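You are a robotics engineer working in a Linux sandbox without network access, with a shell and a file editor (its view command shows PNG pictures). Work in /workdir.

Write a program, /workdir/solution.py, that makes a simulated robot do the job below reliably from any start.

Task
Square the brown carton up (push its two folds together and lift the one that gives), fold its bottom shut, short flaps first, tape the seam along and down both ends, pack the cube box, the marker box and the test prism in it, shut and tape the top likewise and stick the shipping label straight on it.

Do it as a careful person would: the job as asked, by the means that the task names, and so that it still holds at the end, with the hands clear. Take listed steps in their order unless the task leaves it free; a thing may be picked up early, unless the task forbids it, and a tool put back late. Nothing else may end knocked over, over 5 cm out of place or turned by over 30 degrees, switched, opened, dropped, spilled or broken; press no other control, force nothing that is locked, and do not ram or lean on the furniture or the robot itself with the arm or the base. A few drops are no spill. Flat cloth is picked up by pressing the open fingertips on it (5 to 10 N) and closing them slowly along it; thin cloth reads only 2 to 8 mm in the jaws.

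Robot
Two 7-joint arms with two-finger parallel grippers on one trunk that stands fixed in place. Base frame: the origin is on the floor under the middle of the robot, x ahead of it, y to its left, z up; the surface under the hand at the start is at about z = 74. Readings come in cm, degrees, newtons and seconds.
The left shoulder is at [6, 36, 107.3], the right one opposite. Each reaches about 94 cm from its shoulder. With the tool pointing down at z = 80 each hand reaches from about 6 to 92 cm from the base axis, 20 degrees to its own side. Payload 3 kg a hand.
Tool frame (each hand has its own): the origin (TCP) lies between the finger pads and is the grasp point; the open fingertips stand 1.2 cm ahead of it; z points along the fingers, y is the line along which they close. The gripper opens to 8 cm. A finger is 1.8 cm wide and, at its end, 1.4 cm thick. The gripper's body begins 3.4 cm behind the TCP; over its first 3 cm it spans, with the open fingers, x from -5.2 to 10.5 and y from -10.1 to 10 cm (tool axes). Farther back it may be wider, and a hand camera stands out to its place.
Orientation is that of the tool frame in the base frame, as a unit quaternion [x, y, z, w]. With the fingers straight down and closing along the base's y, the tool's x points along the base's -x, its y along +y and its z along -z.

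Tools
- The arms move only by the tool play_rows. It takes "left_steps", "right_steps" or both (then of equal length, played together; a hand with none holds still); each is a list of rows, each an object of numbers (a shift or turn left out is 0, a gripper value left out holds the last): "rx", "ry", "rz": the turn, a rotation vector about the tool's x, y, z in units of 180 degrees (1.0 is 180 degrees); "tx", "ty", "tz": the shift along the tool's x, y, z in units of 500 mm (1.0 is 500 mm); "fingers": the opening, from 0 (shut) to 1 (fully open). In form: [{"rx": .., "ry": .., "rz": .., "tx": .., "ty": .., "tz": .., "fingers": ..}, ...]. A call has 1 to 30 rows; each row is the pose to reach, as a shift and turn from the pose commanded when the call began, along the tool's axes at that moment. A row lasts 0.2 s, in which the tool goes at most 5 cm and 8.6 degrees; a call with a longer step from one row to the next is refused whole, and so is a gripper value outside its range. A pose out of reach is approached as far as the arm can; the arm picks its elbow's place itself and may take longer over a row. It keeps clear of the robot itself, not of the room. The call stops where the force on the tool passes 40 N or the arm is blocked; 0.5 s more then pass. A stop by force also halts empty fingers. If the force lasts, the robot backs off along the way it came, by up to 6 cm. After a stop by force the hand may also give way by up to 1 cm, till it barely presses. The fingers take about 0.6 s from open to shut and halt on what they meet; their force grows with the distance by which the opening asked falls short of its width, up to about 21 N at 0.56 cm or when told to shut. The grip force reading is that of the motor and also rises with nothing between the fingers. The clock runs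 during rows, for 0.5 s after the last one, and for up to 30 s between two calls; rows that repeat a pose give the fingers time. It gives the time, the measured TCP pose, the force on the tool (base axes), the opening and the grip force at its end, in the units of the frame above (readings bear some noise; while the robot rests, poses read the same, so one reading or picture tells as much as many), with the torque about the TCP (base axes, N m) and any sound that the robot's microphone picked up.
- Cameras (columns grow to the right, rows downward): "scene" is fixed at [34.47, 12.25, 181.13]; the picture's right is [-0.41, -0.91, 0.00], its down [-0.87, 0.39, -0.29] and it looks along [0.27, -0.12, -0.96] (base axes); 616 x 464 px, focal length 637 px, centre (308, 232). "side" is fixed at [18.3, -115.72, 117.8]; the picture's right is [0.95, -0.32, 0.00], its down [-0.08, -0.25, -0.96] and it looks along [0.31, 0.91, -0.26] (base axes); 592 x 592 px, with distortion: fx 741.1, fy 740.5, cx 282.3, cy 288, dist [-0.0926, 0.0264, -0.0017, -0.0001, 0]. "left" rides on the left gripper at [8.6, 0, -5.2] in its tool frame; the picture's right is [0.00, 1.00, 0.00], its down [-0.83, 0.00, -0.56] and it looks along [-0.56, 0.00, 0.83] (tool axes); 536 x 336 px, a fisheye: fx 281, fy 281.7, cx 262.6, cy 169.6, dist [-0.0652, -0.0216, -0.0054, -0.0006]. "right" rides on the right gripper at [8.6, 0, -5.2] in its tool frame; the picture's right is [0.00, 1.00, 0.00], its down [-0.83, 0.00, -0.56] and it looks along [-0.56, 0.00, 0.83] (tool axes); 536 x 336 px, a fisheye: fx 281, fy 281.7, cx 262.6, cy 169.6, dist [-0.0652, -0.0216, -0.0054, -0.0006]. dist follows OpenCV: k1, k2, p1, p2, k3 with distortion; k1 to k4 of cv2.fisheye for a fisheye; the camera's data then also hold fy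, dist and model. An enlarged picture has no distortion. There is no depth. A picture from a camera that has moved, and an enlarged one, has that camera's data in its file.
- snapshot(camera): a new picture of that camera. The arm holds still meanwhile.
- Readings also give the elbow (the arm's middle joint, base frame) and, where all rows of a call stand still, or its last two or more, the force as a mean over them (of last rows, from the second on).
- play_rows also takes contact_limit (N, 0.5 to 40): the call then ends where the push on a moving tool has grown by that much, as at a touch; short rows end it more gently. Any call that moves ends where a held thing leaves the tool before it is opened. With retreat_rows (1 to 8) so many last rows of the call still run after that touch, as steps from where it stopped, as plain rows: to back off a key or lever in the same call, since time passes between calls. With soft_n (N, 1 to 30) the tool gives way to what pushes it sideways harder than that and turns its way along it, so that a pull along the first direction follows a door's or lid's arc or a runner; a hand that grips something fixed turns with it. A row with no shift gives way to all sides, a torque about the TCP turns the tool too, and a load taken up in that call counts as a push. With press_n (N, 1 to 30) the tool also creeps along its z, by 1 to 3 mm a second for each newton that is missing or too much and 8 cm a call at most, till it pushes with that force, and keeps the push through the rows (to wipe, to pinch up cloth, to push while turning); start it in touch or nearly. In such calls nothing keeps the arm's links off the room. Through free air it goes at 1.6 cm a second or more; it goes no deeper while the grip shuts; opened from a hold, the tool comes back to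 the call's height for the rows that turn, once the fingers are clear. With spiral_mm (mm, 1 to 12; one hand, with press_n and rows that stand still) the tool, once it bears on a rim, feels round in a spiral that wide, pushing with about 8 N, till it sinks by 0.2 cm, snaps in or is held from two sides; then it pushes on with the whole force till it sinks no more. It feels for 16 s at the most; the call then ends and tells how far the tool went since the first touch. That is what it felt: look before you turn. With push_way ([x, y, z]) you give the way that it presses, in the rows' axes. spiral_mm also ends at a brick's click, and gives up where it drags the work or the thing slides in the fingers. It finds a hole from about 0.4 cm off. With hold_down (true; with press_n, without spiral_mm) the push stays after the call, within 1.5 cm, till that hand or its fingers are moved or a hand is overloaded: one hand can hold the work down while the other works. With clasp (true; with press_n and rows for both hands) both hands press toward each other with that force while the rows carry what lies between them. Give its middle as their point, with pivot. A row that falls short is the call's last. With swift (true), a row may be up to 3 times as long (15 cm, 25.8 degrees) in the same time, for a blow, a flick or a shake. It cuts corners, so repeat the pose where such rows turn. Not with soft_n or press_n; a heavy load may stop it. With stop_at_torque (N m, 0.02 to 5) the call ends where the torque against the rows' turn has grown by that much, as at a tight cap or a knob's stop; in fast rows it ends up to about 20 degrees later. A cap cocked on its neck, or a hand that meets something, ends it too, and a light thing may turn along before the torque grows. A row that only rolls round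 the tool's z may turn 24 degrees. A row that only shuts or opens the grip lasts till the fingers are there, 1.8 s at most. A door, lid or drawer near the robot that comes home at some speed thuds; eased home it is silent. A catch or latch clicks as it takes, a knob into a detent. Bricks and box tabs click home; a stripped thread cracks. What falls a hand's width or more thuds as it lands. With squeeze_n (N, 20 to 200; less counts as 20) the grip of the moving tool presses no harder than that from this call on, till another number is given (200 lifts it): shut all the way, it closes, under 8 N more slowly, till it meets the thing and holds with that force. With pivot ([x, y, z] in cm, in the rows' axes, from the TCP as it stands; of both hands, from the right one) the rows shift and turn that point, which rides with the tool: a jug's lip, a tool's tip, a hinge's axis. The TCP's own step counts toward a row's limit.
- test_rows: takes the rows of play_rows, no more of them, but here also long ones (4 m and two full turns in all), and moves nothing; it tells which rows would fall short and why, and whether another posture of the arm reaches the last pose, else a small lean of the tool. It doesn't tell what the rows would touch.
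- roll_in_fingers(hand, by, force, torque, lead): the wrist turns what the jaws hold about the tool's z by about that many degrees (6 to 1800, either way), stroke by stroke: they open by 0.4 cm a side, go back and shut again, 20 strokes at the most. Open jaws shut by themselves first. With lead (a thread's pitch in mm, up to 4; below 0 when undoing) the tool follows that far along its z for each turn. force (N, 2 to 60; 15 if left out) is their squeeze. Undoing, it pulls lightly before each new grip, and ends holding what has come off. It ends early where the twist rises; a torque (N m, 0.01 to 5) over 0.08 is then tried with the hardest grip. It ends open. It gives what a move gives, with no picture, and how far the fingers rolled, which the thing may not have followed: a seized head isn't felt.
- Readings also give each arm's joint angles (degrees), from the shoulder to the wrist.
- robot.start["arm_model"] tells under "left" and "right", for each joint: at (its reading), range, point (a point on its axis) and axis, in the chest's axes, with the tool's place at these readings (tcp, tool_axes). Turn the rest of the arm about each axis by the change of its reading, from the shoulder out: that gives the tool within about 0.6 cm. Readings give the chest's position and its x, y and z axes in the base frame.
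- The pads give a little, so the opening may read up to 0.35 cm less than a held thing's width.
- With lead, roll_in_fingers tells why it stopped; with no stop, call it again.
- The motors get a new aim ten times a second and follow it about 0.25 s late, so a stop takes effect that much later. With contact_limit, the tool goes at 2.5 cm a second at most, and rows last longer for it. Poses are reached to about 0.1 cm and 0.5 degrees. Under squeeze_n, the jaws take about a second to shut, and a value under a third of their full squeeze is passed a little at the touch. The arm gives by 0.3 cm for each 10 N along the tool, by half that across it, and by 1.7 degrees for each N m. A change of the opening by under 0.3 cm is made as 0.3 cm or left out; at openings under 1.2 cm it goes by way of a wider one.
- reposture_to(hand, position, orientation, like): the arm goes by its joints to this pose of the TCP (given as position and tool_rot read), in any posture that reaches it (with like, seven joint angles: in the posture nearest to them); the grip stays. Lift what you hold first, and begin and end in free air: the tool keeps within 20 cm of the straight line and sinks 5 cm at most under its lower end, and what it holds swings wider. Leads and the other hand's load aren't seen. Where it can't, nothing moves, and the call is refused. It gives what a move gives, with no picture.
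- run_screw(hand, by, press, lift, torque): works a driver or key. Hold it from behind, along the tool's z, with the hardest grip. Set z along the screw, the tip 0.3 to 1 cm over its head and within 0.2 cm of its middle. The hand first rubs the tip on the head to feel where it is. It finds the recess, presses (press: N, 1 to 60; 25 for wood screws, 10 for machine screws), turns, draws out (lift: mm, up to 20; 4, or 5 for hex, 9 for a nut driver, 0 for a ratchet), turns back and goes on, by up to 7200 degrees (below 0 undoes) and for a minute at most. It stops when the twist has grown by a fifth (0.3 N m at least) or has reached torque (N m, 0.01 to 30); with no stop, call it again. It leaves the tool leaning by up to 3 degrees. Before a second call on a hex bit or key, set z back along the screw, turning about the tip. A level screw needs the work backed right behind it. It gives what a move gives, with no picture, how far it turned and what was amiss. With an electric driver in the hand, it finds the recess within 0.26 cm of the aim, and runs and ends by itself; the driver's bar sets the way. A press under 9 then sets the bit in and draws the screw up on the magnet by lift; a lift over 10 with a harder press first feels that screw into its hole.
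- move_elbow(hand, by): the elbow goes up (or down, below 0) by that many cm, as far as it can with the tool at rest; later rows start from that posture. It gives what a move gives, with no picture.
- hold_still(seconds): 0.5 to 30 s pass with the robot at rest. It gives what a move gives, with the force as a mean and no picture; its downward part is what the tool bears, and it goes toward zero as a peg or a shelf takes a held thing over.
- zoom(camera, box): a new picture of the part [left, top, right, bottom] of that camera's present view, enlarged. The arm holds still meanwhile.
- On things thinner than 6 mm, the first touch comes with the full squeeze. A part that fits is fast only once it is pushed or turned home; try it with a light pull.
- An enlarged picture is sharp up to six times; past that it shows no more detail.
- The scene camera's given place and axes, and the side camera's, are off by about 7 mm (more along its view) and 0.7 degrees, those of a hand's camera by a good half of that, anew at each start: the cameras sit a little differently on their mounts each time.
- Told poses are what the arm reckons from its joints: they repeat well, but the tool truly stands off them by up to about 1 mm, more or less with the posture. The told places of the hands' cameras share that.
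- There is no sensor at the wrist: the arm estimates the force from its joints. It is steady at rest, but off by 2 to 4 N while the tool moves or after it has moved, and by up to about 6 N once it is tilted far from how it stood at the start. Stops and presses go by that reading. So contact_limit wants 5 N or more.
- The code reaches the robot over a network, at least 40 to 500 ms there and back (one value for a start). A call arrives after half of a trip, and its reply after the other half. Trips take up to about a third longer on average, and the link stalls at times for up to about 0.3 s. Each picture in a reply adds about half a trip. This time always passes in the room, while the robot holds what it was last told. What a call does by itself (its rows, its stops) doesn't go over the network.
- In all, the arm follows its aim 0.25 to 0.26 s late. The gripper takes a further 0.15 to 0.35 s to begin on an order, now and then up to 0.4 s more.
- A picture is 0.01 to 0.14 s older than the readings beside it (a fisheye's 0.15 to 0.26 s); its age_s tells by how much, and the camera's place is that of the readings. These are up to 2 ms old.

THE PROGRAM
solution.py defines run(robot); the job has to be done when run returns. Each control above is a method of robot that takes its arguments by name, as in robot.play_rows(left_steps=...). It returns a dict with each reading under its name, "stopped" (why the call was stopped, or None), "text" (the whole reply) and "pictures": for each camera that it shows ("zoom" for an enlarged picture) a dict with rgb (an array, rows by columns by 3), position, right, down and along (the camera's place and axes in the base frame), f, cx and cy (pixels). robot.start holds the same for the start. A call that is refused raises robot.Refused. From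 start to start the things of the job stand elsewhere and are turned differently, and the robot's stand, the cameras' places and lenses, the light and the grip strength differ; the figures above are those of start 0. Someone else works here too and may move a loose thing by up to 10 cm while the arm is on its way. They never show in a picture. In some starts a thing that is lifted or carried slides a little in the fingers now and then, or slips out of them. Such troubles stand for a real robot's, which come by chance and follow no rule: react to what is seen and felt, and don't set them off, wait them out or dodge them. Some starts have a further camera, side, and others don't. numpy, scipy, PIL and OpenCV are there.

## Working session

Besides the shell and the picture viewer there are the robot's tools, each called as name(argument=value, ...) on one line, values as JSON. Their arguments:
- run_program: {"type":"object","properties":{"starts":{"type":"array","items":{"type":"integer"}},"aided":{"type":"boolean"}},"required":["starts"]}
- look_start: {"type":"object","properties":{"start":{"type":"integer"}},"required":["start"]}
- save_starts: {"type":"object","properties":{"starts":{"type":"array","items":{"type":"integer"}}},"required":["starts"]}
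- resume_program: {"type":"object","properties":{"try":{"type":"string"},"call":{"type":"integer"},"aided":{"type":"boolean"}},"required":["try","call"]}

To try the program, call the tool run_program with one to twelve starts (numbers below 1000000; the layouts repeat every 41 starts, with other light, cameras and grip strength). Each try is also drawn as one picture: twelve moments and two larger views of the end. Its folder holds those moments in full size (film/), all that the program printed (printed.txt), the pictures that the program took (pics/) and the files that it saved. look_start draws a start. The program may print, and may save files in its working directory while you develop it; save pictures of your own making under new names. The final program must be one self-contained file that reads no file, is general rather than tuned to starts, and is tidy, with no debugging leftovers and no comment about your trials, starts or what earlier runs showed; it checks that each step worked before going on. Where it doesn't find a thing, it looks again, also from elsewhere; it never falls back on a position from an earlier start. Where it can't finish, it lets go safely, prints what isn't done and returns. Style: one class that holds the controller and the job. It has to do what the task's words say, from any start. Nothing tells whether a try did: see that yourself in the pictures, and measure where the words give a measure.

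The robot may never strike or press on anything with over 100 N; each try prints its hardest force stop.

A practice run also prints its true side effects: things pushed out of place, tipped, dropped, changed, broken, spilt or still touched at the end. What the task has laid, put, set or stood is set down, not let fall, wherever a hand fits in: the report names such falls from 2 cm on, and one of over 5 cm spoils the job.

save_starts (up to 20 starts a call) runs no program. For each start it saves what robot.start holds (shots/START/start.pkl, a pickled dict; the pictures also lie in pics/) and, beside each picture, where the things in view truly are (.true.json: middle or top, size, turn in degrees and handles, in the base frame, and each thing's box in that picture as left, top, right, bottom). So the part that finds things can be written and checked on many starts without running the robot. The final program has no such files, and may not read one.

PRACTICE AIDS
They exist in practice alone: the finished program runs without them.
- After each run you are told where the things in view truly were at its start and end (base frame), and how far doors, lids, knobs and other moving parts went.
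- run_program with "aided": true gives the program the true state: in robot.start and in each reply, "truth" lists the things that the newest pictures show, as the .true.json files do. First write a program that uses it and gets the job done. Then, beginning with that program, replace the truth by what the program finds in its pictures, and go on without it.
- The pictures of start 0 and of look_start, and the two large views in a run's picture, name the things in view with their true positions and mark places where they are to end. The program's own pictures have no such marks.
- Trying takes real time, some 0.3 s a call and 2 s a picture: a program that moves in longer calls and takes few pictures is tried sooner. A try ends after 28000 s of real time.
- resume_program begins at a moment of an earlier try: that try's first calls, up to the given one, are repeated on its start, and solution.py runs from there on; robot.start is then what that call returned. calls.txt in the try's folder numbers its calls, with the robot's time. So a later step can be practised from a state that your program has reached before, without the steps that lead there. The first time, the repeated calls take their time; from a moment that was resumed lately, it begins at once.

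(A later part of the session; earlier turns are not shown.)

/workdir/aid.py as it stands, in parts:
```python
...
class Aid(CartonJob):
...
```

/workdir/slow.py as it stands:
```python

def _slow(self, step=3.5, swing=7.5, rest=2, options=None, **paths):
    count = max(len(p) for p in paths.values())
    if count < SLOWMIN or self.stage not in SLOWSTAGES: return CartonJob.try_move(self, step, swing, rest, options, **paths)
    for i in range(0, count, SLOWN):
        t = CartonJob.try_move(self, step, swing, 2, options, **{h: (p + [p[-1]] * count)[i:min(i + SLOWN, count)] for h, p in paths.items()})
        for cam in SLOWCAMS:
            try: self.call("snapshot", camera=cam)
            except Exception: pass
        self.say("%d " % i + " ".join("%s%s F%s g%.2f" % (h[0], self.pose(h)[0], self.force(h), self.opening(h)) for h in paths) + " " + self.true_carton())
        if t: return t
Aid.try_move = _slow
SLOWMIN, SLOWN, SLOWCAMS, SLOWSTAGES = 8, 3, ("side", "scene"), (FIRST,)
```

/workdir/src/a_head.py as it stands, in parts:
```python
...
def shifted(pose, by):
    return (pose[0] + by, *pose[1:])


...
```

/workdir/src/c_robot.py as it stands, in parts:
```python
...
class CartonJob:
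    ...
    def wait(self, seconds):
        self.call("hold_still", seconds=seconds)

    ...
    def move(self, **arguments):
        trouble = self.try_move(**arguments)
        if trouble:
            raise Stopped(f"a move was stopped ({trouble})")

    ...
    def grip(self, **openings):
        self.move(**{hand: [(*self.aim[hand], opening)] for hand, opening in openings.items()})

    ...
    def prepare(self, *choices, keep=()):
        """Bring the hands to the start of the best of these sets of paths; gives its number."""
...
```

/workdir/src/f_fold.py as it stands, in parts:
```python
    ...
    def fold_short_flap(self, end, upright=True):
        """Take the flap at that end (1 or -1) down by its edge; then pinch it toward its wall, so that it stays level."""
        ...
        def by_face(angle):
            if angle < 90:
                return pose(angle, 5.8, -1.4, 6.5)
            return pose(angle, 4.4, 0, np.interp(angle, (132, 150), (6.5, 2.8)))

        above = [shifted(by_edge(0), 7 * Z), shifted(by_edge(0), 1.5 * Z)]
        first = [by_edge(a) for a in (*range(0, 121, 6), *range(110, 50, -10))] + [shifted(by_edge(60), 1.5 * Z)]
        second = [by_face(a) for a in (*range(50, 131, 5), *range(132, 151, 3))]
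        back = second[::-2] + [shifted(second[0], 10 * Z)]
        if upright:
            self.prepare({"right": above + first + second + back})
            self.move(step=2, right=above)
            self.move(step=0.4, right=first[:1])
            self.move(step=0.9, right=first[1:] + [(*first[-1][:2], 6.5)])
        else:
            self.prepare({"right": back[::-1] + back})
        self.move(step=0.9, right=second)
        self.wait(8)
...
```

resume_program(try="041_start0", call=42, aided=true)

```text
start 0: the program ran to its end; ended at 193 s after 35 calls; force stops 1, the hardest at 43 N; side effects: parcel right bottom is still touched; picture: runs/046_start0/film.png
truly, at the start (base frame, cm): brown carton middle [59.2, -11.2, 74.2], turned -86.0 degrees; cube box middle [45.8, 42.3, 75.5], turned -3.0 degrees; brown carton inside top [54.8, -11.6, 82.3], turned -86.0 degrees; marker box middle [51.3, 20.2, 75.7], turned 110.0 degrees; test prism middle [58.3, 35.9, 75.8], turned 150.0 degrees; shipping label middle [71.8, 23.9, 81.5], turned -61.0 degrees; brown carton left bottom flap middle [50.3, -8.9, 74.8], turned to 0.0 degrees (shut 90.0, open 0.0); brown carton front bottom flap middle [50.1, -11.9, 74.2], turned to 0.0 degrees (shut 90.0, open 0.0); brown carton left wall middle [59.0, -8.2, 74.8], turned to 2.0 degrees (shut 90.0, open 0.0); brown carton back bottom flap middle [51.3, -27.9, 75.1], turned to 0.0 degrees (shut 90.0, open 0.0); brown carton back wall middle [60.4, -27.2, 75.1], turned to 178.0 degrees (shut 90.0, open 0.0); brown carton right bottom flap middle [51.9, -30.8, 74.5], turned to -0.0 degrees (shut 90.0, open 0.0); brown carton right wall middle [60.7, -30.2, 74.5], turned to 2.0 degrees (shut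 90.0, open 0.0); brown carton left top flap middle [67.7, -7.6, 74.8], turned to 0.0 degrees (shut 90.0, open 0.0); brown carton front top flap middle [68.3, -10.5, 74.2], turned to 0.0 degrees (shut 90.0, open 0.0); brown carton back top flap middle [69.5, -26.5, 75.1], turned to 0.0 degrees (shut 90.0, open 0.0)
truly, at the end (base frame, cm): brown carton middle [46.8, -15.6, 87.1], turned -72.0 degrees; cube box middle [45.8, 42.3, 75.5], turned -3.0 degrees; brown carton inside top [54.5, -13.0, 91.6], turned -72.0 degrees; marker box middle [51.3, 20.2, 75.7], turned 110.0 degrees; test prism middle [58.3, 35.9, 75.8], turned 150.0 degrees; shipping label middle [71.8, 23.9, 81.5], turned -61.0 degrees; brown carton right bottom flap middle [57.0, -20.0, 91.6], turned to 93.4 degrees (shut 90.0, open 0.0); brown carton right wall middle [58.1, -23.9, 87.1], turned to 87.8 degrees (shut 90.0, open 0.0); brown carton back wall middle [62.5, -11.0, 87.1], turned to 92.2 degrees (shut 90.0, open 0.0); brown carton back bottom flap middle [65.4, -10.1, 94.9], turned to -48.8 degrees (shut 90.0, open 0.0); brown carton front bottom flap middle [44.0, -16.5, 95.1], turned to -45.5 degrees (shut 90.0, open 0.0); brown carton right top flap middle [58.1, -23.9, 78.4], turned to -0.0 degrees (shut 90.0, open 0.0); brown carton back top flap middle [62.4, -11.1, 78.0], turned to 1.2 degrees (shut 90.0, open 0.0); brown carton left bottom flap middle [51.2, -2.7, 95.9], turned to -0.0 degrees (shut 90.0, open 0.0); brown carton left wall middle [51.2, -2.7, 87.2], turned to 87.8 degrees (shut 90.0, open 0.0); brown carton front top flap middle [46.7, -15.6, 78.0], turned to -1.0 degrees (shut 90.0, open 0.0)
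truly, parts that move: brown carton left bottom flap turns from 90 (shut) to 0 (open) degrees: 0 at the start, 0 to 0 on the way, -0 at the end; brown carton front bottom flap turns from 90 (shut) to 0 (open) degrees: 0 at the start, -90.1 to 0.2 on the way, -45.5 at the end; brown carton left wall turns from 90 (shut) to 0 (open) degrees: 2 at the start, 2 to 91.8 on the way, 87.8 at the end; brown carton back bottom flap turns from 90 (shut) to 0 (open) degrees: 0 at the start, -96.6 to 0 on the way, -48.8 at the end; brown carton back wall turns from 90 (shut) to 0 (open) degrees: 178 at the start, 88.2 to 178 on the way, 92.2 at the end; brown carton right bottom flap turns from 90 (shut) to 0 (open) degrees: -0 at the start, -0 to 93.6 on the way, 93.4 at the end; brown carton right wall turns from 90 (shut) to 0 (open) degrees: 2 at the start, 2 to 91.8 on the way, 87.8 at the end; brown carton left top flap turns from 90 (shut) to 0 (open) degrees: 0 at the start, 0 to 0 on the way, -0 at the end
plan ['right'] 577.8 [array([-31, -97, 112, 148, 164,   8,  38])]
plan ['right'] 13.4 [array([  15,   -7,   33,  163, -132,   61,   76])]
plan ['right'] 84.8 [array([-35, -79, 103, 150, 152,  10,  30])]
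plan ['right'] 577.8 [array([-31, -97, 112, 148, 164,   8,  38])]
plan ['right'] 13.4 [array([  15,   -7,   33,  163, -132,   61,   76])]
plan ['right'] 84.8 [array([-35, -79, 103, 150, 152,  10,  30])]
saw [53.  -9.7] y-71.4 o87.1 f[ 0. -2.  0. -1.] s0.88 | C[44.9, -12.2, 87.1] y-72 t90 I[52.6, -9.7, 91.6] w[88.3] b0,0,-0,-0 t1,0,-,-0 
== stand call 56 t 137 cpu 1
plan ['left', 'right'] 19.7 [array([   9,   31,   40,   83,  -20,   73, -111]), array([ 27, -25,   6, 151,  -4,  34,  17])]
plan ['right', 'left'] 12.8 [array([ 54,  10,   2, 108, -23,  58,  86]), array([ -31,   20,   66,  106,  -20,   67, -157])]
plan ['right', 'left'] 17.0 [array([ 54,  10,   5, 110, -34,  58,  95]), array([ -39,   10,   70,  117,  -13,   53, -161])]
saw [53.3 -9.5] y-71.2 o88.7 f[-45.   4. -47.  -0.] s0.89 | C[45.4, -12.1, 87.1] y-71 t90 I[53.1, -9.5, 91.6] w[88.4] b-46,0,-49,-0 t0,0,-,-0 
== splay call 71 t 170 cpu 2
! 77 stopped in row 25 (right hand): the force on the tool passed its limit at 43 N (the readings are from after the stop); the commanded pose is now the measured one 
FAILED in short call 77: a move was stopped (stopped in row 25 (right hand): the force on the tool passed its limit at 43 N (the readings are from after the stop); the commanded pose is now the measured one)
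```

```bash
cd /workdir; grep -h "saw\|==" runs/041_start0/log.txt runs/044_start0/log.txt runs/045_start0/log.txt | cut -c1-200; tail -12 runs/046_start0/log.txt | cut -c1-260; diff <(sed -n '/def fold_short_flap(/,/def fold_short_flaps/p' runs/045_start0/solution.py) <(sed -n '/def fold_short_flap(/,/def fold_short_flaps/p' solution.py)
```

```text
## == survey call 11 t 13 cpu 4
## saw [ 59.4 -11.1] y-85.9 o2.5 f[] s1.00 | C[59.2, -11.2, 74.2] y-86 t0 I[54.8, -11.6, 82.3] w[] b-,-0,0,- t-,-,-,- 
## == room call 26 t 39 cpu 1
## saw [ 59.4 -11.5] y-85.4 o92.1 f[] s0.93 | C[59.3, -11.7, 74.2] y-85 t0 I[54.9, -12.1, 82.3] w[91.8] b-,0,0,-0 t-,0,0,-0 
## == square call 42 t 109 cpu 1
## saw [ 58.7 -11.7] y-89.3 o90.4 f[] s0.91 | C[58.7, -12.0, 74.2] y-89 t0 I[54.2, -12.0, 82.3] w[90.3] b-,1,0,0 t-,0,0,-0 
## saw [ 58.5 -11.7] y-89.7 o90.8 f[] s0.92 | C[58.4, -12.0, 74.2] y-90 t0 I[53.9, -12.1, 82.3] w[90.7] b-,1,0,1 t-,0,0,-0 
## saw [ 58.3 -11.7] y-89.3 o90.4 f[] s0.89 | C[58.2, -12.0, 74.2] y-89 t0 I[53.8, -12.0, 82.3] w[90.2] b-,1,0,1 t-,0,0,-0 
## saw [ 58.1 -11.8] y-89.5 o90.9 f[] s0.92 | C[58.1, -12.1, 74.2] y-89 t0 I[53.6, -12.2, 82.3] w[90.7] b-,2,0,1 t-,0,0,-0 
## saw [ 54.4 -14.8] y-22.3 o83.4 f[] s0.90 | C[54.2, -15.0, 74.2] y-22 t0 I[52.5, -19.1, 82.3] w[82.8] b1,0,0,-0 t-,-,0,-0 
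## saw [54.6 -9.7] y-49.2 o81.8 f[ 2. -5.  1.  0.] s0.92 | C[47.6, -14.4, 87.1] y-50 t90 I[53.8, -9.1, 91.6] w[82.0] b1,0,-0,-0 t1,0,-,-0 
## == stand call 69 t 167 cpu 2
## saw [55.2 -9.8] y-49.3 o86.0 f[-43.  -2. -46.   0.] s0.92 | C[48.5, -15.0, 87.1] y-49 t90 I[54.7, -9.6, 91.6] w[85.7] b-46,0,-46,-0 t1,-,-,-0 
## == splay call 82 t 200 cpu 1
## saw [ 56.8 -11.1] y-52.0 o87.8 f[-42.  88. -44.   0.] s0.89 | C[50.1, -16.1, 87.1] y-52 t90 I[56.5, -11.1, 91.6] w[87.6] b-46,77,-46,-0 t0,-,-,-0 
## saw [55.9 -9.4] y-51.5 o87.7 f[-43.  88. -45.  89.] s0.93 | C[49.2, -14.4, 87.1] y-52 t90 I[55.6, -9.4, 91.6] w[87.6] b-45,77,-46,79 t1,-,-,-0 
## == short call 103 t 263 cpu 1
## saw [ 55.9 -10.5] y-51.9 o87.7 f[-43.  88. -44.   0.] s0.92 | C[49.1, -15.6, 87.1] y-52 t90 I[55.6, -10.6, 91.6] w[87.6] b-46,82,-46,-0 t1,0,-,-0 
## saw [55.9 -9.9] y-51.7 o87.6 f[-43.  88. -44.  89.] s0.93 | C[49.1, -14.9, 87.1] y-52 t90 I[55.5, -9.9, 91.6] w[87.6] b-45,82,-46,88 t1,-,-,-0 
## == short call 107 t 276 cpu 1
## saw [55.7 -9.6] y-52.6 o90.1 f[42. 88. 40. 88.] s0.95 | C[49.1, -14.8, 87.1] y-53 t90 I[55.6, -9.9, 91.6] w[89.7] b43,86,39,88 t0,-,-,-0 
## == long call 122 t 320 cpu 1
  File "solution.py", line 1650, in run
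    step()
    ~~~~^^
  File "solution.py", line 1384, in fold_short_flaps
    self.fold_short_flap(1)
    ~~~~~~~~~~~~~~~~~~~~^^^
  File "solution.py", line 1379, in fold_short_flap
    self.move(step=0.9, right=second)
    ~~~~~~~~~^^^^^^^^^^^^^^^^^^^^^^^^
  File "solution.py", line 532, in move
    raise Stopped(f"a move was stopped ({trouble})")
<run_path>.Stopped: a move was stopped (stopped in row 25 (right hand): the force on the tool passed its limit at 43 N (the readings are from after the stop); the commanded pose is now the measured one)
2c2
<         """Take the flap at that end (1 or -1) down by its edge; then press it so far in that it stays level."""
---
>         """Take the flap at that end (1 or -1) down by its edge; then pinch it toward its wall, so that it stays level."""
7c7
<         def pose(angle, reach, offset, press=0.15):
---
>         def pose(angle, reach, offset, opening=0.0, press=0.15):
9c9
<             return hinge + way * reach + face * CARD + inward * offset + Z * (TIP - press), axes, 0
---
>             return hinge + way * reach + face * CARD + inward * (offset - opening / 2) + Z * (TIP - press), axes, opening
14c14
<             return pose(angle, SHORT_FLAP, -0.6, np.interp(angle, (25, 60), (0.35, 0.15)))
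---
>             return pose(angle, SHORT_FLAP, -0.6, press=np.interp(angle, (25, 60), (0.35, 0.15)))
17c17,19
<             return pose(angle, 4.5, 1.4) if angle >= 90 else pose(angle, 7.3, -1.4)
---
>             if angle < 90:
>                 return pose(angle, 5.8, -1.4, 6.5)
>             return pose(angle, 4.4, 0, np.interp(angle, (132, 150), (6.5, 2.8)))
20,21c22,23
<         first = [by_edge(a) for a in (*range(0, 121, 6), *range(110, 50, -10))]
<         second = [by_face(a) for a in range(55, 156, 5)]
---
>         first = [by_edge(a) for a in (*range(0, 121, 6), *range(110, 50, -10))] + [shifted(by_edge(60), 1.5 * Z)]
>         second = [by_face(a) for a in (*range(50, 131, 5), *range(132, 151, 3))]
27c29
<             self.move(step=0.9, rest=0, right=first[1:])
---
>             self.move(step=0.9, right=first[1:] + [(*first[-1][:2], 6.5)])
```

View /workdir/runs/046_start0/film.png

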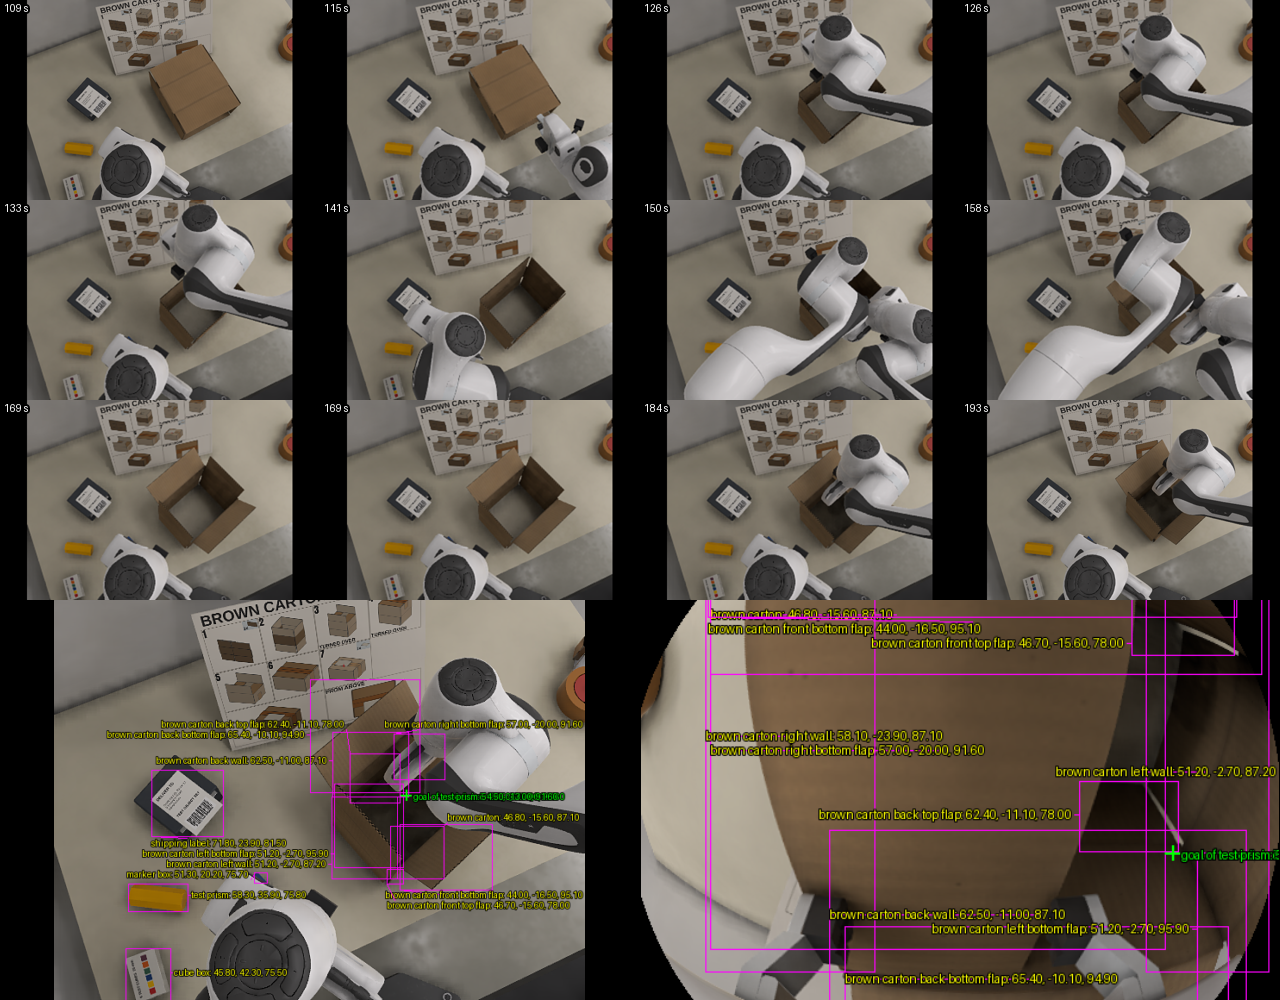

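```bash
cd /workdir; grep -A8 "== splay" runs/046_start0/log.txt | cut -c1-260; grep -A22 "^85 \|^84 " runs/045_start0/log.txt | cut -c1-220 | head -30; ./mk first=short last=short from=046_start0:splay slow.py
```

```text
## == splay call 71 t 170 cpu 2
## plan ['right'] 1.2 [array([ 21,   1,  -5, 117,   0,  62,  -2])]
72 repo t173 l[ 38.7  13.  115. ] F[0.4 0.7 1. ] g0.00 q[ 36 -34  -2 141   3  65 -25] r[ 59.  -20.2 107.4] F[-0.8 -0.7  0.6] g0.00 q[ 19   1  -3 117   0  62  -2]
73 play t175 l[ 38.7  13.  115. ] F[0.4 0.6 0.8] g0.00 q[ 36 -34  -2 141   3  65 -25] r[ 59.  -20.2 101.8] F[0.8 0.8 2.3] g0.00 q[ 19   4  -3 122   0  54  -3]
74 play t177 l[ 38.6  13.  115. ] F[0.3 0.6 0.7] g0.00 q[ 36 -34  -2 141   3  65 -25] r[ 59.1 -20.2 101. ] F[-1.2  0.7 16.1] g0.00 q[ 19   5  -3 122   0  53  -3]
75 play t184 l[ 38.7  13.  115. ] F[-0.4  0.3  0.4] g0.00 q[ 36 -34  -2 141   3  65 -25] r[ 56.5 -13.2  95.8] F[-0.2  0.1 -0.3] g0.00 q[ 23   9   1 125   0  46   6]
76 play t187 l[ 38.7  13.  115. ] F[-0.4  0.4  0.3] g0.00 q[ 36 -34  -2 141   3  65 -25] r[ 56.8 -13.8  98.5] F[0.2 0.8 0.5] g6.46 q[ 22   7   1 123   0  50   5]
77 play t192 l[ 38.7  13.  115. ] F[0.8 0.1 0.2] g0.00 q[ 36 -33  -2 141   3  65 -25] r[ 59.1 -18.7  92.9] F[-1.4  1.1  7.6] g6.46 q[ 21  12  -2 126  -4  41   3] !stopped in row 25 (right hand): the force on the tool passed its limit at 43 N (the readings are 
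## ! 77 stopped in row 25 (right hand): the force on the tool passed its limit at 43 N (the readings are from after the stop); the commanded pose is now the measured one 
84 play t205 l[ 40.2  13.  115. ] F[-0.3  1.5  0. ] g0.00 q[ 34 -31  -2 139   3  64 -26] r[ 64.4 -17.6 101.9] F[-0.   0.8  1.2] g0.00 q[ 19  14  -2 108   0  58 -23]
85 play t207 l[ 40.2  13.  115. ] F[-0.3  1.5  0. ] g0.00 q[ 34 -31  -2 139   3  64 -26] r[ 64.5 -17.6 101.1] F[-0.2  0.1 13.8] g0.00 q[ 19  14  -2 109   0  57 -23]
86 play t214 l[ 40.2  13.  115. ] F[-0.5  1.1 -0.2] g0.00 q[ 34 -31  -2 139   3  64 -26] r[ 59.6 -12.   95.9] F[0.1 0.4 0. ] g0.00 q[ 23  14   1 117  -1  49 -16]
87 play t215 l[ 40.2  13.  115. ] F[-0.3  1.3 -0.3] g0.00 q[ 34 -31  -2 139   3  64 -26] r[ 60.  -12.4  97. ] F[-1.7 -0.1  0.2] g0.00 q[ 23  14   1 116   0  50 -16]
88 play t221 l[ 40.2  13.  115. ] F[-0.7  1.2 -0. ] g0.00 q[ 34 -31  -2 139   3  64 -26] r[ 61.4 -14.1  89.1] F[-1.3  1.8  5.4] g0.00 q[ 21  22   1 117  -1  41 -18]
89 hold t229 l[ 40.2  13.  115. ] F[-0.7  1.2 -0. ] g0.00 q[ 34 -31  -2 139   3  64 -26] r[ 61.4 -14.1  89.1] F[-1.1  1.7  5.2] g0.00 q[ 21  22   1 117  -1  41 -18]
90 play t234 l[ 40.2  13.  115. ] F[-0.1  0.3 -0.1] g0.00 q[ 34 -31  -2 139   3  64 -26] r[ 60.9 -13.5 107.4] F[-1.   0.6  0.2] g0.00 q[ 21   8   2 108   0  64 -18]
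91 repo t236 l[ 40.2  13.  115. ] F[-0.6  1.6  1.1] g0.00 q[ 34 -31  -2 139   3  64 -26] r[ 40.1 -33.  115. ] F[-0.2  0.9  1.3] g0.00 q[ 16 -44 -11 147  -2  71 -51]
92 hold t238 l[ 40.2  13.  115. ] F[-0.8  1.5  1.1] g0.00 q[ 34 -31  -2 139   3  64 -26] r[ 40.2 -33.  115. ] F[-0.1  0.6  1.1] g0.00 q[ 16 -44 -11 147  -2  71 -50]
## saw [ 55.9 -10.5] y-51.9 o87.7 f[-43.  88. -44.   0.] s0.92 | C[49.1, -15.6, 87.1] y-52 t90 I[55.6, -10.6, 91.6] w[87.6] b-46,82,-46,-0 t1,0,-,-0 
## plan ['right'] 1.9 [array([ 35,   4,   5, 114,   0,  63,   1])]
95 repo t241 l[ 40.2  13.1 115. ] F[-0.7  1.   0.9] g0.00 q[ 34 -31  -2 139   3  64 -26] r[ 50.1   0.2 107.3] F[-1.1 -2.3  1.1] g0.00 q[ 32   4   8 114  -1  63   2]
96 play t243 l[ 40.2  13.  115. ] F[-0.2  1.8  0.9] g0.00 q[ 34 -31  -2 139   3  64 -26] r[ 50.1   0.1 101.8] F[0.2 0.1 1.1] g0.00 q[ 32   7   8 118  -1  55   2]
97 play t245 l[ 40.2  13.  115. ] F[-0.3  1.8  0.9] g0.00 q[ 34 -31  -2 139   3  64 -26] r[ 50.2   0.1 101. ] F[-2.  -0.6 13.9] g0.00 q[ 32   8   8 119  -2  54   2]
98 play t252 l[ 40.2  13.  115. ] F[-0.7  1.2  0.6] g0.00 q[ 34 -31  -2 139   3  64 -26] r[54.7 -5.8 95.9] F[-0.1  0.6 -0.1] g0.00 q[ 29  12   2 120  -1  48  -6]
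99 play t253 l[ 40.2  13.  115. ] F[0.1 1.4 0.7] g0.00 q[ 34 -31  -2 139   3  64 -26] r[54.3 -5.3 97. ] F[-1.1  0.8  0.6] g0.00 q[ 30  11   3 120  -1  49  -5]
100 play t258 l[ 40.2  13.  115. ] F[0.1 1.4 0.2] g0.00 q[ 34 -31  -2 139   3  64 -26] r[53.  -3.5 89.1] F[ 1.4 -1.7  5.4] g0.00 q[ 31  19   4 123  -2  39  -2]
101 hold t267 l[ 40.2  13.  115. ] F[0.1 1.4 0.2] g0.00 q[ 34 -31  -2 139   3  64 -26] r[53.  -3.5 89.1] F[ 1.6 -1.5  5. ] g0.00 q[ 31  19   4 123  -2  39  -2]
102 play t272 l[ 40.2  13.  115. ] F[0.1 1.4 0.4] g0.00 q[ 34 -31  -2 139   3  64 -26] r[ 53.4  -4.2 107.3] F[-0.8  0.6  0.4] g0.00 q[ 29   4   5 113   0  63  -4]
103 repo t273 l[ 40.2  13.  115. ] F[0.  1.4 0.3] g0.00 q[ 34 -31  -2 139   3  64 -26] r[ 53.4  -4.2 107.3] F[-0.8  0.6  0.6] g0.00 q[ 30   4   5 113   0  63  -4]
104 repo t275 l[ 40.2  13.  115. ] F[0.5 0.3 0. ] g0.00 q[ 34 -31  -2 139   3  64 -26] r[ 40.1 -33.  115. ] F[1.7 1.3 1.3] g0.00 q[ 16 -44 -11 147  -2  71 -50]
105 hold t276 l[ 40.2  13.  115. ] F[0.6 0.5 0.1] g0.00 q[ 34 -31  -2 139   3  64 -26] r[ 40.2 -33.  115. ] F[1.4 1.5 1.3] g0.00 q[ 16 -44 -11 147  -2  71 -50]
## saw [55.9 -9.9] y-51.7 o87.6 f[-43.  88. -44.  89.] s0.93 | C[49.1, -14.9, 87.1] y-52 t90 I[55.5, -9.9, 91.6] w[87.6] b-45,82,-46,88 t1,-,-,-0 
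## == short call 107 t 276 cpu 1
resume 046_start0 call 71
```

resume_program(try="046_start0", call=71, aided=true)

```text
start 0: the program ran to its end; ended at 302 s after 135 calls; force stops 0; side effects: parcel left is still touched; parcel left bottom is still touched; picture: runs/047_start0/film.png
truly, at the start (base frame, cm): brown carton middle [59.2, -11.2, 74.2], turned -86.0 degrees; cube box middle [45.8, 42.3, 75.5], turned -3.0 degrees; brown carton inside top [54.8, -11.6, 82.3], turned -86.0 degrees; marker box middle [51.3, 20.2, 75.7], turned 110.0 degrees; test prism middle [58.3, 35.9, 75.8], turned 150.0 degrees; shipping label middle [71.8, 23.9, 81.5], turned -61.0 degrees; brown carton left bottom flap middle [50.3, -8.9, 74.8], turned to 0.0 degrees (shut 90.0, open 0.0); brown carton front bottom flap middle [50.1, -11.9, 74.2], turned to 0.0 degrees (shut 90.0, open 0.0); brown carton left wall middle [59.0, -8.2, 74.8], turned to 2.0 degrees (shut 90.0, open 0.0); brown carton back bottom flap middle [51.3, -27.9, 75.1], turned to 0.0 degrees (shut 90.0, open 0.0); brown carton back wall middle [60.4, -27.2, 75.1], turned to 178.0 degrees (shut 90.0, open 0.0); brown carton right bottom flap middle [51.9, -30.8, 74.5], turned to -0.0 degrees (shut 90.0, open 0.0); brown carton right wall middle [60.7, -30.2, 74.5], turned to 2.0 degrees (shut 90.0, open 0.0); brown carton left top flap middle [67.7, -7.6, 74.8], turned to 0.0 degrees (shut 90.0, open 0.0); brown carton front top flap middle [68.3, -10.5, 74.2], turned to 0.0 degrees (shut 90.0, open 0.0); brown carton back top flap middle [69.5, -26.5, 75.1], turned to 0.0 degrees (shut 90.0, open 0.0)
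truly, at the end (base frame, cm): brown carton middle [45.6, -12.9, 87.1], turned -69.0 degrees; cube box middle [45.8, 42.3, 75.5], turned -3.0 degrees; brown carton inside top [53.2, -9.9, 91.6], turned -69.0 degrees; marker box middle [51.3, 20.2, 75.7], turned 110.0 degrees; test prism middle [58.3, 35.9, 75.8], turned 150.0 degrees; shipping label middle [71.8, 23.9, 81.5], turned -61.0 degrees; brown carton left bottom flap middle [50.0, -1.9, 88.4], turned to 146.1 degrees (shut 90.0, open 0.0); brown carton left wall middle [49.3, 0.3, 87.1], turned to 87.9 degrees (shut 90.0, open 0.0); brown carton left top flap middle [49.3, 0.3, 78.4], turned to -0.0 degrees (shut 90.0, open 0.0); brown carton back wall middle [61.1, -7.5, 87.1], turned to 92.1 degrees (shut 90.0, open 0.0); brown carton back bottom flap middle [63.9, -6.3, 94.9], turned to -48.8 degrees (shut 90.0, open 0.0); brown carton back top flap middle [61.0, -7.5, 78.0], turned to 0.7 degrees (shut 90.0, open 0.0); brown carton front bottom flap middle [42.9, -13.9, 95.1], turned to -45.4 degrees (shut 90.0, open 0.0); brown carton right bottom flap middle [56.0, -16.8, 92.0], turned to 88.0 degrees (shut 90.0, open 0.0); brown carton front top flap middle [45.7, -12.9, 78.0], turned to 0.8 degrees (shut 90.0, open 0.0); brown carton right wall middle [57.4, -20.6, 87.1], turned to 87.9 degrees (shut 90.0, open 0.0)
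truly, parts that move: brown carton left bottom flap turns from 90 (shut) to 0 (open) degrees: 0 at the start, 0 to 146.1 on the way, 146.1 at the end; brown carton front bottom flap turns from 90 (shut) to 0 (open) degrees: 0 at the start, -90.1 to 0.2 on the way, -45.4 at the end; brown carton left wall turns from 90 (shut) to 0 (open) degrees: 2 at the start, 2 to 91.8 on the way, 87.9 at the end; brown carton back bottom flap turns from 90 (shut) to 0 (open) degrees: 0 at the start, -96.6 to 0 on the way, -48.8 at the end; brown carton back wall turns from 90 (shut) to 0 (open) degrees: 178 at the start, 88.2 to 178 on the way, 92.1 at the end; brown carton right bottom flap turns from 90 (shut) to 0 (open) degrees: -0 at the start, -0 to 145.5 on the way, 88 at the end; brown carton right wall turns from 90 (shut) to 0 (open) degrees: 2 at the start, 2 to 91.8 on the way, 87.9 at the end; brown carton left top flap turns from 90 (shut) to 0 (open) degrees: 0 at the start, 0 to 0 on the way, -0 at the end
] w[88.5] b-46,88,-49,17 t0,-,1,-0 
3 r[52.6 -2.7 99.6] F[-0.2 -1.  10.1] g0.00 C[45.3, -12.9, 87.2] y-70 t90 I[53.0, -10.2, 91.6] w[88.4] b-46,88,-49,35 t-0,-,2,-0 
6 r[53.2 -4.4 97.9] F[-0.6 -0.9  5.9] g0.00 C[45.3, -12.9, 87.2] y-71 t90 I[53.0, -10.2, 91.6] w[88.4] b-46,88,-49,54 t-0,-,2,-0 
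9 r[53.5 -5.5 95.7] F[-0.4 -0.4  4.1] g0.00 C[45.3, -12.8, 87.1] y-71 t90 I[53.0, -10.1, 91.6] w[88.4] b-46,88,-49,72 t-0,-,2,-0 
12 r[53.6 -5.9 93.2] F[1.5 0.7 4.1] g0.00 C[45.2, -12.8, 87.1] y-71 t90 I[52.9, -10.1, 91.6] w[88.5] b-46,88,-49,90 t0,-,1,-0 
15 r[53.6 -5.8 91.5] F[ 0.1 -0.6  4.2] g0.00 C[45.2, -12.8, 87.1] y-71 t90 I[52.9, -10.1, 91.6] w[88.5] b-45,88,-49,106 t0,-,1,-0 
18 r[53.6 -5.7 91.3] F[-2.   0.6  2.2] g0.00 C[45.2, -12.8, 87.1] y-71 t90 I[53.0, -10.1, 91.6] w[88.5] b-45,88,-49,108 t0,-,1,-0 
21 r[53.6 -5.7 94.6] F[-0.6  0.4  0.1] g0.00 C[45.2, -12.8, 87.1] y-71 t90 I[52.9, -10.0, 91.6] w[88.4] b-45,88,-49,80 t1,-,1,-0 
24 r[53.3 -4.8 98.5] F[ 0.3  0.7 -1.2] g0.00 C[45.2, -12.7, 87.1] y-71 t90 I[53.0, -10.0, 91.6] w[88.3] b-45,88,-49,60 t1,-,1,-0 
27 r[53.3 -4.8 98.5] F[ 0.4  0.6 -1.3] g6.44 C[45.2, -12.7, 87.1] y-71 t90 I[53.0, -10.0, 91.6] w[88.3] b-45,88,-49,60 t1,-,1,-0 
0 r[51.4  0.5 96.1] F[-1.   0.8  1.2] g6.44 C[45.3, -12.8, 87.1] y-71 t90 I[53.0, -10.0, 91.6] w[88.3] b-45,88,-49,60 t1,-,1,-0 
3 r[51.6 -0.1 94.8] F[-0.2  0.8  1.9] g6.44 C[45.3, -12.8, 87.1] y-71 t90 I[53.0, -10.1, 91.6] w[88.2] b-45,88,-49,74 t1,-,1,-0 
6 r[51.7 -0.3 93.3] F[-0.6  0.1  3.8] g6.44 C[45.3, -12.8, 87.1] y-71 t90 I[53.1, -10.1, 91.6] w[88.1] b-45,88,-49,89 t1,-,1,-0 
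9 r[51.7 -0.3 92.2] F[0.8 1.3 4.7] g6.44 C[45.3, -12.8, 87.1] y-71 t90 I[53.0, -10.1, 91.6] w[88.1] b-45,88,-49,103 t1,-,1,-0 
12 r[51.6  0.  91.1] F[-1.3 -0.6  5.8] g6.46 C[45.3, -12.8, 87.1] y-71 t90 I[53.0, -10.1, 91.6] w[88.1] b-45,88,-49,117 t1,-,1,-0 
15 r[51.5  0.4 90.3] F[-1.1 -2.   4.9] g6.46 C[45.3, -12.8, 87.1] y-71 t90 I[53.0, -10.1, 91.6] w[88.1] b-45,88,-49,129 t1,-,1,-0 
18 r[51.6  0.  89.8] F[0.3 0.1 4.3] g4.71 C[45.3, -12.3, 87.1] y-69 t90 I[53.0, -9.5, 91.6] w[88.1] b-45,88,-49,132 t1,-,1,-0 
! 204 stopped in row 4 (right hand): the held thing left the tool; the commanded pose is now the measured one 
21 r[51.6 -0.2 89.5] F[-0.9  0.   2.7] g2.72 C[45.6, -12.9, 87.1] y-69 t90 I[53.2, -9.9, 91.6] w[87.9] b-45,88,-49,146 t1,-,1,-0 
FAILED in short call 206: a move was stopped (stopped in row 4 (right hand): the held thing left the tool; the commanded pose is now the measured one)
```

```bash
cd /workdir; grep "^## " runs/047_start0/log.txt | head -24 | cut -c1-170; ls runs/047_start0/pics | head -12
```

```text
## plan ['right'] 1.2 [array([ 21,   1,  -5, 117,   0,  62,  -2])]
## 0 r[ 58.4 -18.  100.6] F[ 0.5 -1.2 10.5] g0.00 C[45.4, -12.1, 87.1] y-71 t90 I[53.2, -9.5, 91.6] w[88.4] b-46,17,-49,-0 t0,0,2,- 
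## 3 r[ 57.6 -15.8  99.5] F[-0.9  0.6  8.8] g0.00 C[45.3, -12.1, 87.1] y-71 t90 I[53.1, -9.5, 91.6] w[88.4] b-46,36,-49,-0 t1,0,1,- 
## 6 r[ 57.  -14.1  97.8] F[-0.3  1.6  6.2] g0.00 C[45.3, -12.2, 87.2] y-71 t90 I[53.0, -9.7, 91.7] w[88.4] b-46,54,-49,-0 t2,0,0,- 
## 9 r[ 56.6 -13.1  95.7] F[0.  0.8 5. ] g0.00 C[45.2, -12.3, 87.1] y-71 t90 I[53.0, -9.7, 91.6] w[88.4] b-46,72,-49,-0 t2,0,0,- 
## 12 r[ 56.5 -12.6  93.2] F[-1.   0.5  3.8] g0.00 C[45.2, -12.3, 87.1] y-71 t90 I[53.0, -9.7, 91.6] w[88.4] b-46,90,-49,-0 t1,0,0,- 
## 15 r[ 56.5 -12.8  91.6] F[-0.5  1.3  5.6] g0.00 C[45.2, -12.3, 87.1] y-71 t90 I[53.0, -9.7, 91.6] w[88.4] b-46,105,-49,-0 t1,0,0,- 
## 18 r[ 56.5 -12.9  91.3] F[-1.2 -0.8  3.5] g0.00 C[45.2, -12.3, 87.1] y-72 t90 I[52.9, -9.7, 91.6] w[88.3] b-46,107,-49,-0 t1,0,0,- 
## 21 r[ 56.6 -12.8  94.5] F[-1.2  0.1  1.9] g0.00 C[45.2, -12.4, 87.1] y-72 t90 I[53.0, -9.8, 91.6] w[88.0] b-46,80,-49,-0 t1,0,0,- 
## 24 r[ 56.9 -13.8  98.5] F[ 0.1 -0.2 -0.6] g0.00 C[45.2, -12.4, 87.1] y-72 t90 I[53.0, -9.8, 91.6] w[88.0] b-46,60,-49,-0 t1,0,0,- 
## 27 r[ 56.9 -13.8  98.5] F[ 0.  -0.2 -0.5] g6.46 C[45.2, -12.4, 87.1] y-72 t90 I[53.0, -9.8, 91.6] w[88.0] b-46,60,-49,-0 t1,0,0,- 
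## 0 r[ 58.7 -19.1  96.1] F[ 0.6 -0.6  1.8] g6.46 C[45.2, -12.3, 87.1] y-71 t90 I[53.0, -9.7, 91.6] w[88.0] b-46,63,-49,-0 t1,0,0,- 
## 3 r[ 58.5 -18.5  94.7] F[1.2 0.5 2.9] g6.48 C[45.1, -12.2, 87.1] y-71 t90 I[52.9, -9.6, 91.6] w[88.0] b-46,76,-49,-0 t1,0,0,- 
## 6 r[ 58.4 -18.3  93.3] F[0.5 0.6 4.3] g6.46 C[45.1, -12.2, 87.1] y-71 t90 I[52.9, -9.5, 91.6] w[87.9] b-46,89,-49,-0 t1,0,0,- 
## 9 r[ 58.4 -18.4  92.2] F[0.9 0.7 5. ] g6.48 C[45.1, -12.1, 87.1] y-71 t90 I[52.9, -9.5, 91.6] w[87.8] b-46,103,-49,-0 t1,0,0,- 
## 12 r[ 58.5 -18.6  91.1] F[-0.8  0.8  5.6] g6.48 C[45.1, -12.1, 87.1] y-71 t90 I[52.9, -9.5, 91.6] w[87.8] b-46,116,-49,-0 t1,0,0,- 
## 15 r[ 58.6 -19.   90.2] F[-0.3  1.   5. ] g6.50 C[45.1, -12.1, 87.1] y-71 t90 I[52.9, -9.5, 91.6] w[87.8] b-46,127,-49,-0 t1,0,0,- 
## 18 r[ 58.5 -18.7  89.8] F[ 0.1 -0.6  4.6] g4.69 C[45.3, -12.8, 87.1] y-71 t90 I[53.1, -10.1, 91.6] w[87.8] b-46,130,-49,-0 t1,0,0,- 
## 21 r[ 58.5 -18.4  89.5] F[ 0.1 -3.   7.6] g2.83 C[45.0, -12.5, 87.1] y-70 t90 I[52.7, -9.7, 91.6] w[88.5] b-46,145,-49,-0 t1,0,0,- 
## 0 r[ 58.5 -18.8  89.9] F[0.2 1.9 1.4] g5.24 C[45.0, -12.8, 87.1] y-70 t90 I[52.7, -10.0, 91.6] w[88.6] b-46,132,-49,-0 t1,0,0,- 
## 3 r[ 58.5 -18.5  91.4] F[ 0.3 -0.2  0.5] g6.54 C[45.1, -13.0, 87.1] y-70 t90 I[52.8, -10.3, 91.6] w[88.5] b-46,110,-49,-0 t1,0,0,- 
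## 6 r[ 58.4 -18.3  93.7] F[-0.8  0.8  0.3] g6.54 C[45.1, -13.0, 87.1] y-70 t90 I[52.8, -10.3, 91.6] w[88.5] b-46,88,-49,-0 t1,0,0,- 
## 9 r[ 58.8 -19.5  96.5] F[-0.3  0.7  0.6] g6.54 C[45.1, -13.0, 87.1] y-70 t90 I[52.8, -10.3, 91.6] w[88.5] b-46,88,-49,-0 t1,0,0,- 
## 12 r[ 58.8 -19.8 106.9] F[0.1 0.2 0. ] g6.54 C[45.1, -13.0, 87.1] y-70 t90 I[52.8, -10.3, 91.6] w[88.5] b-46,88,-49,-0 t1,0,0,- 
094_zoom.json
094_zoom.png
100_side.json
100_side.png
101_scene.json
101_scene.png
103_side.json
103_side.png
104_scene.json
104_scene.png
106_side.json
106_side.png
```

```bash
cd /workdir; ls runs/046_start0/film; sed -n 74,78p runs/046_start0/calls.txt | cut -c1-600; cat mont.py; cat old/e10.py | head -40
```

```text
00_109s.png
01_115s.png
02_126s.png
03_126s.png
04_133s.png
05_141s.png
06_150s.png
07_158s.png
08_169s.png
09_169s.png
10_184s.png
11_193s.png
74 177.2 s play_rows
75 183.9 s play_rows
76 186.6 s play_rows
77 192.5 s play_rows
import sys, cv2, numpy as np
import os
if __name__=="__main__" and os.path.exists(sys.argv[1]): os.remove(sys.argv[1])
def mont(files, cols, out, w=None, labels=None):
    ims=[cv2.imread(f) if isinstance(f,str) else f for f in files]
    h0,w0=ims[0].shape[:2]
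    w=w or w0; h=int(h0*w/w0)
    o=[]
    for i,im in enumerate(ims):
        s=min(w/im.shape[1],h/im.shape[0])
        r=cv2.resize(im,(int(im.shape[1]*s),int(im.shape[0]*s)),interpolation=cv2.INTER_AREA if s<1 else cv2.INTER_CUBIC)
        c=np.zeros((h,w,3),np.uint8); c[:r.shape[0],:r.shape[1]]=r
        l=labels[i] if labels else (files[i][-28:] if isinstance(files[i],str) else str(i))
        cv2.putText(c,l,(3,14),0,0.45,(0,0,0),3);cv2.putText(c,l,(3,14),0,0.45,(0,255,255),1)
        o.append(c)
    while len(o)%cols: o.append(np.zeros_like(o[0]))
    cv2.imwrite(out,np.vstack([np.hstack(o[i:i+cols]) for i in range(0,len(o),cols)]))
if __name__=='__main__':
    mont(sys.argv[4:],int(sys.argv[2]),sys.argv[1],int(sys.argv[3]))
def shortpath(H,e,R,amax=125,pre=.35):
    out=[]
    for a in np.r_[0,np.arange(4,90,6),90,np.arange(95,amax+1,5)]:
        rad=sd(a)*e+cd(a)*Z; n=-cd(a)*e+sd(a)*Z
        if a<=90: tip=H+7.65*rad+.35*n-.6*e-Z*np.interp(a,[0,25,60],[pre,pre,.15])
        else: tip=H+5.65*rad+.35*n+1.4*e-Z*.15
        out.append((a,(tip+Z*1.2,R)))
    return out
def run(robot):
    b=Bot(robot); b.snap('side'); c=standing(b); print(c)
    for k,t in b.T.items():
        if 'flap' in k or 'wall' in k: print(k,t['centre'],t.get('size'),t.get('yaw'))
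    R=frame(-Z,x=-Y)
    b.go(left=([50,28,110],None))
    for e in(X,-X):
        H=A([c[0],c[1]+2,91.85])-e*11; P=shortpath(H,e,R); p0=P[0][1][0]
        b.go(right=[(p0+Z*5,R,0),(p0+Z*1.5,R)],step=2,hold=3); b.st('above')
        b.go(right=(p0,R),step=.3,hold=3); b.st('on edge')
        a0=0
        for a1 in(10,22,46,90,110,125):
            b.go(right=[w for a,w in P if a0<a<=a1],step=.8,hold=3); b.st(a1); a0=a1
            if e[0]>0 or a1 in(22,125): b.snap('side'); b.angles()
        if e[0]<0: b.wait(10)
        b.go(right=[w for a,w in P if 90<=a<125][::-1]+[(b.cmd['right'][0]+Z*14+e*2,R)],step=1.5,hold=3); b.snap('side'); b.angles('released')
```

View /workdir/runs/046_start0/film/10_184s.png

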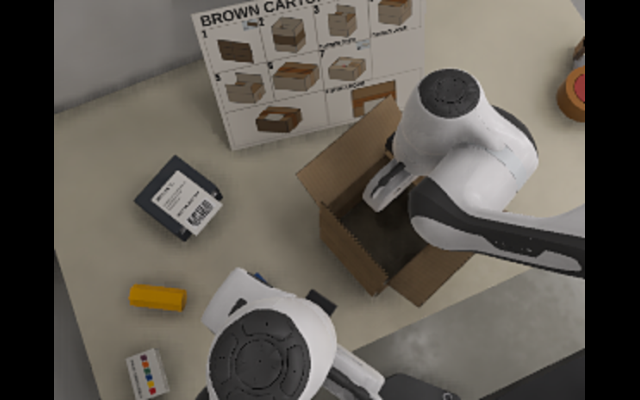

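```bash
cd /workdir; cat > ex2.py <<'E'

SLOWN, SLOWCAMS = 9, ("side",)
def _f(self):
    self.fold_short_flap(1)
Aid.fold_short_flaps = _f
E
./mk first=short last=short from=046_start0:splay slow.py ex2.py
```

```text
resume 046_start0 call 71
```

resume_program(try="046_start0", call=71, aided=true)

```text
start 0: the program ran to its end; ended at 198 s after 15 calls; force stops 1, the hardest at 42 N; side effects: parcel right bottom is still touched; picture: runs/048_start0/film.png
truly, at the start (base frame, cm): brown carton middle [59.2, -11.2, 74.2], turned -86.0 degrees; cube box middle [45.8, 42.3, 75.5], turned -3.0 degrees; brown carton inside top [54.8, -11.6, 82.3], turned -86.0 degrees; marker box middle [51.3, 20.2, 75.7], turned 110.0 degrees; test prism middle [58.3, 35.9, 75.8], turned 150.0 degrees; shipping label middle [71.8, 23.9, 81.5], turned -61.0 degrees; brown carton left bottom flap middle [50.3, -8.9, 74.8], turned to 0.0 degrees (shut 90.0, open 0.0); brown carton front bottom flap middle [50.1, -11.9, 74.2], turned to 0.0 degrees (shut 90.0, open 0.0); brown carton left wall middle [59.0, -8.2, 74.8], turned to 2.0 degrees (shut 90.0, open 0.0); brown carton back bottom flap middle [51.3, -27.9, 75.1], turned to 0.0 degrees (shut 90.0, open 0.0); brown carton back wall middle [60.4, -27.2, 75.1], turned to 178.0 degrees (shut 90.0, open 0.0); brown carton right bottom flap middle [51.9, -30.8, 74.5], turned to -0.0 degrees (shut 90.0, open 0.0); brown carton right wall middle [60.7, -30.2, 74.5], turned to 2.0 degrees (shut 90.0, open 0.0); brown carton left top flap middle [67.7, -7.6, 74.8], turned to 0.0 degrees (shut 90.0, open 0.0); brown carton front top flap middle [68.3, -10.5, 74.2], turned to 0.0 degrees (shut 90.0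, open 0.0); brown carton back top flap middle [69.5, -26.5, 75.1], turned to 0.0 degrees (shut 90.0, open 0.0)
truly, at the end (base frame, cm): brown carton middle [46.6, -15.1, 87.1], turned -72.0 degrees; cube box middle [45.8, 42.3, 75.5], turned -3.0 degrees; brown carton inside top [54.4, -12.6, 91.6], turned -72.0 degrees; marker box middle [51.3, 20.2, 75.7], turned 110.0 degrees; test prism middle [58.3, 35.9, 75.8], turned 150.0 degrees; shipping label middle [71.8, 23.9, 81.5], turned -61.0 degrees; brown carton right bottom flap middle [56.8, -19.7, 91.6], turned to 92.8 degrees (shut 90.0, open 0.0); brown carton right wall middle [57.9, -23.6, 87.1], turned to 87.6 degrees (shut 90.0, open 0.0); brown carton back wall middle [62.4, -10.7, 87.1], turned to 92.4 degrees (shut 90.0, open 0.0); brown carton back bottom flap middle [65.3, -9.8, 94.9], turned to -48.9 degrees (shut 90.0, open 0.0); brown carton right top flap middle [57.9, -23.6, 78.4], turned to -0.0 degrees (shut 90.0, open 0.0); brown carton front bottom flap middle [43.8, -16.0, 95.1], turned to -45.5 degrees (shut 90.0, open 0.0); brown carton back top flap middle [62.3, -10.8, 78.0], turned to 1.2 degrees (shut 90.0, open 0.0); brown carton left bottom flap middle [51.1, -2.3, 95.9], turned to -0.0 degrees (shut 90.0, open 0.0); brown carton left wall middle [51.1, -2.3, 87.1], turned to 87.6 degrees (shut 90.0, open 0.0); brown carton front top flap middle [46.5, -15.1, 78.0], turned to -0.9 degrees (shut 90.0, open 0.0)
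truly, parts that move: brown carton left bottom flap turns from 90 (shut) to 0 (open) degrees: 0 at the start, 0 to 0 on the way, -0 at the end; brown carton front bottom flap turns from 90 (shut) to 0 (open) degrees: 0 at the start, -45.8 to 0 on the way, -45.5 at the end; brown carton left wall turns from 90 (shut) to 0 (open) degrees: 2 at the start, 2 to 88.4 on the way, 87.6 at the end; brown carton back bottom flap turns from 90 (shut) to 0 (open) degrees: 0 at the start, -49.2 to 0 on the way, -48.9 at the end; brown carton back wall turns from 90 (shut) to 0 (open) degrees: 178 at the start, 91.6 to 178 on the way, 92.4 at the end; brown carton right bottom flap turns from 90 (shut) to 0 (open) degrees: -0 at the start, -0 to 104.8 on the way, 92.8 at the end; brown carton right wall turns from 90 (shut) to 0 (open) degrees: 2 at the start, 2 to 88.4 on the way, 87.6 at the end; brown carton left top flap turns from 90 (shut) to 0 (open) degrees: 0 at the start, 0 to 0 on the way, -0 at the end
0 r[ 57.  -14.1  97.9] F[-0.7  1.7  6.3] g0.00 C[45.2, -12.2, 87.2] y-71 t90 I[53.0, -9.6, 91.6] w[88.4] b-46,54,-49,-0 t2,0,0,- 
9 r[ 56.5 -12.7  91.6] F[-0.7  1.   4.1] g0.00 C[45.2, -12.3, 87.1] y-71 t90 I[53.0, -9.7, 91.6] w[88.4] b-46,105,-49,-0 t2,0,0,- 
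18 r[ 56.8 -13.8  98.5] F[ 0.3  1.3 -1.1] g0.00 C[45.2, -12.4, 87.1] y-72 t90 I[53.0, -9.8, 91.6] w[88.2] b-46,58,-49,-0 t1,0,1,- 
27 r[ 56.8 -13.8  98.5] F[ 0.3  1.4 -1. ] g6.46 C[45.2, -12.4, 87.1] y-72 t90 I[53.0, -9.8, 91.6] w[88.2] b-46,58,-49,-0 t1,0,1,- 
0 r[ 58.4 -18.2  93.3] F[-0.1 -0.1  3.4] g6.46 C[45.9, -14.5, 87.1] y-73 t90 I[53.7, -12.0, 91.6] w[88.0] b-46,90,-49,-0 t1,0,1,- 
! 85 stopped in row 9 (right hand): the force on the tool passed its limit at 42 N (the readings are from after the stop); the commanded pose is now the measured one 
9 r[ 59.1 -18.7  93. ] F[ 0.4 -0.5  5.6] g6.48 C[46.6, -15.1, 87.1] y-72 t90 I[54.4, -12.6, 91.6] w[87.6] b-46,93,-49,-0 t-1,-0,1,- 
FAILED in short call 86: a move was stopped (stopped in row 9 (right hand): the force on the tool passed its limit at 42 N (the readings are from after the stop); the commanded pose is now the measured one)
```

```bash
cd /workdir; python - <<'E'
s=open('src/f_fold.py').read()
s=s.replace('''        back = second[::-2] + [shifted(second[0], 10 * Z)]
''','''        back = second[-8::-2] + [shifted(second[0], 10 * Z)]
''')
s=s.replace('''            self.move(step=0.9, right=first[1:] + [(*first[-1][:2], 6.5)])
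        else:
            self.prepare({"right": back[::-1] + back})
        self.move(step=0.9, right=second)
        self.wait(8)
        self.move(step=1.5, right=back)
''','''            self.move(step=0.9, right=first[1:] + [shifted(first[-1], Z)])
        else:
            self.prepare({"right": back[::-1] + back})
        self.move(step=2, right=[shifted(second[0], 3 * Z)])
        self.move(step=0.9, right=second)
        self.wait(8)
        self.grip(right=6.5)
        self.move(step=1.5, right=back)
''')
open('src/f_fold.py','w').write(s)
E
./mk first=short last=tape from=046_start0:splay plans
```

```text
resume 046_start0 call 71
```

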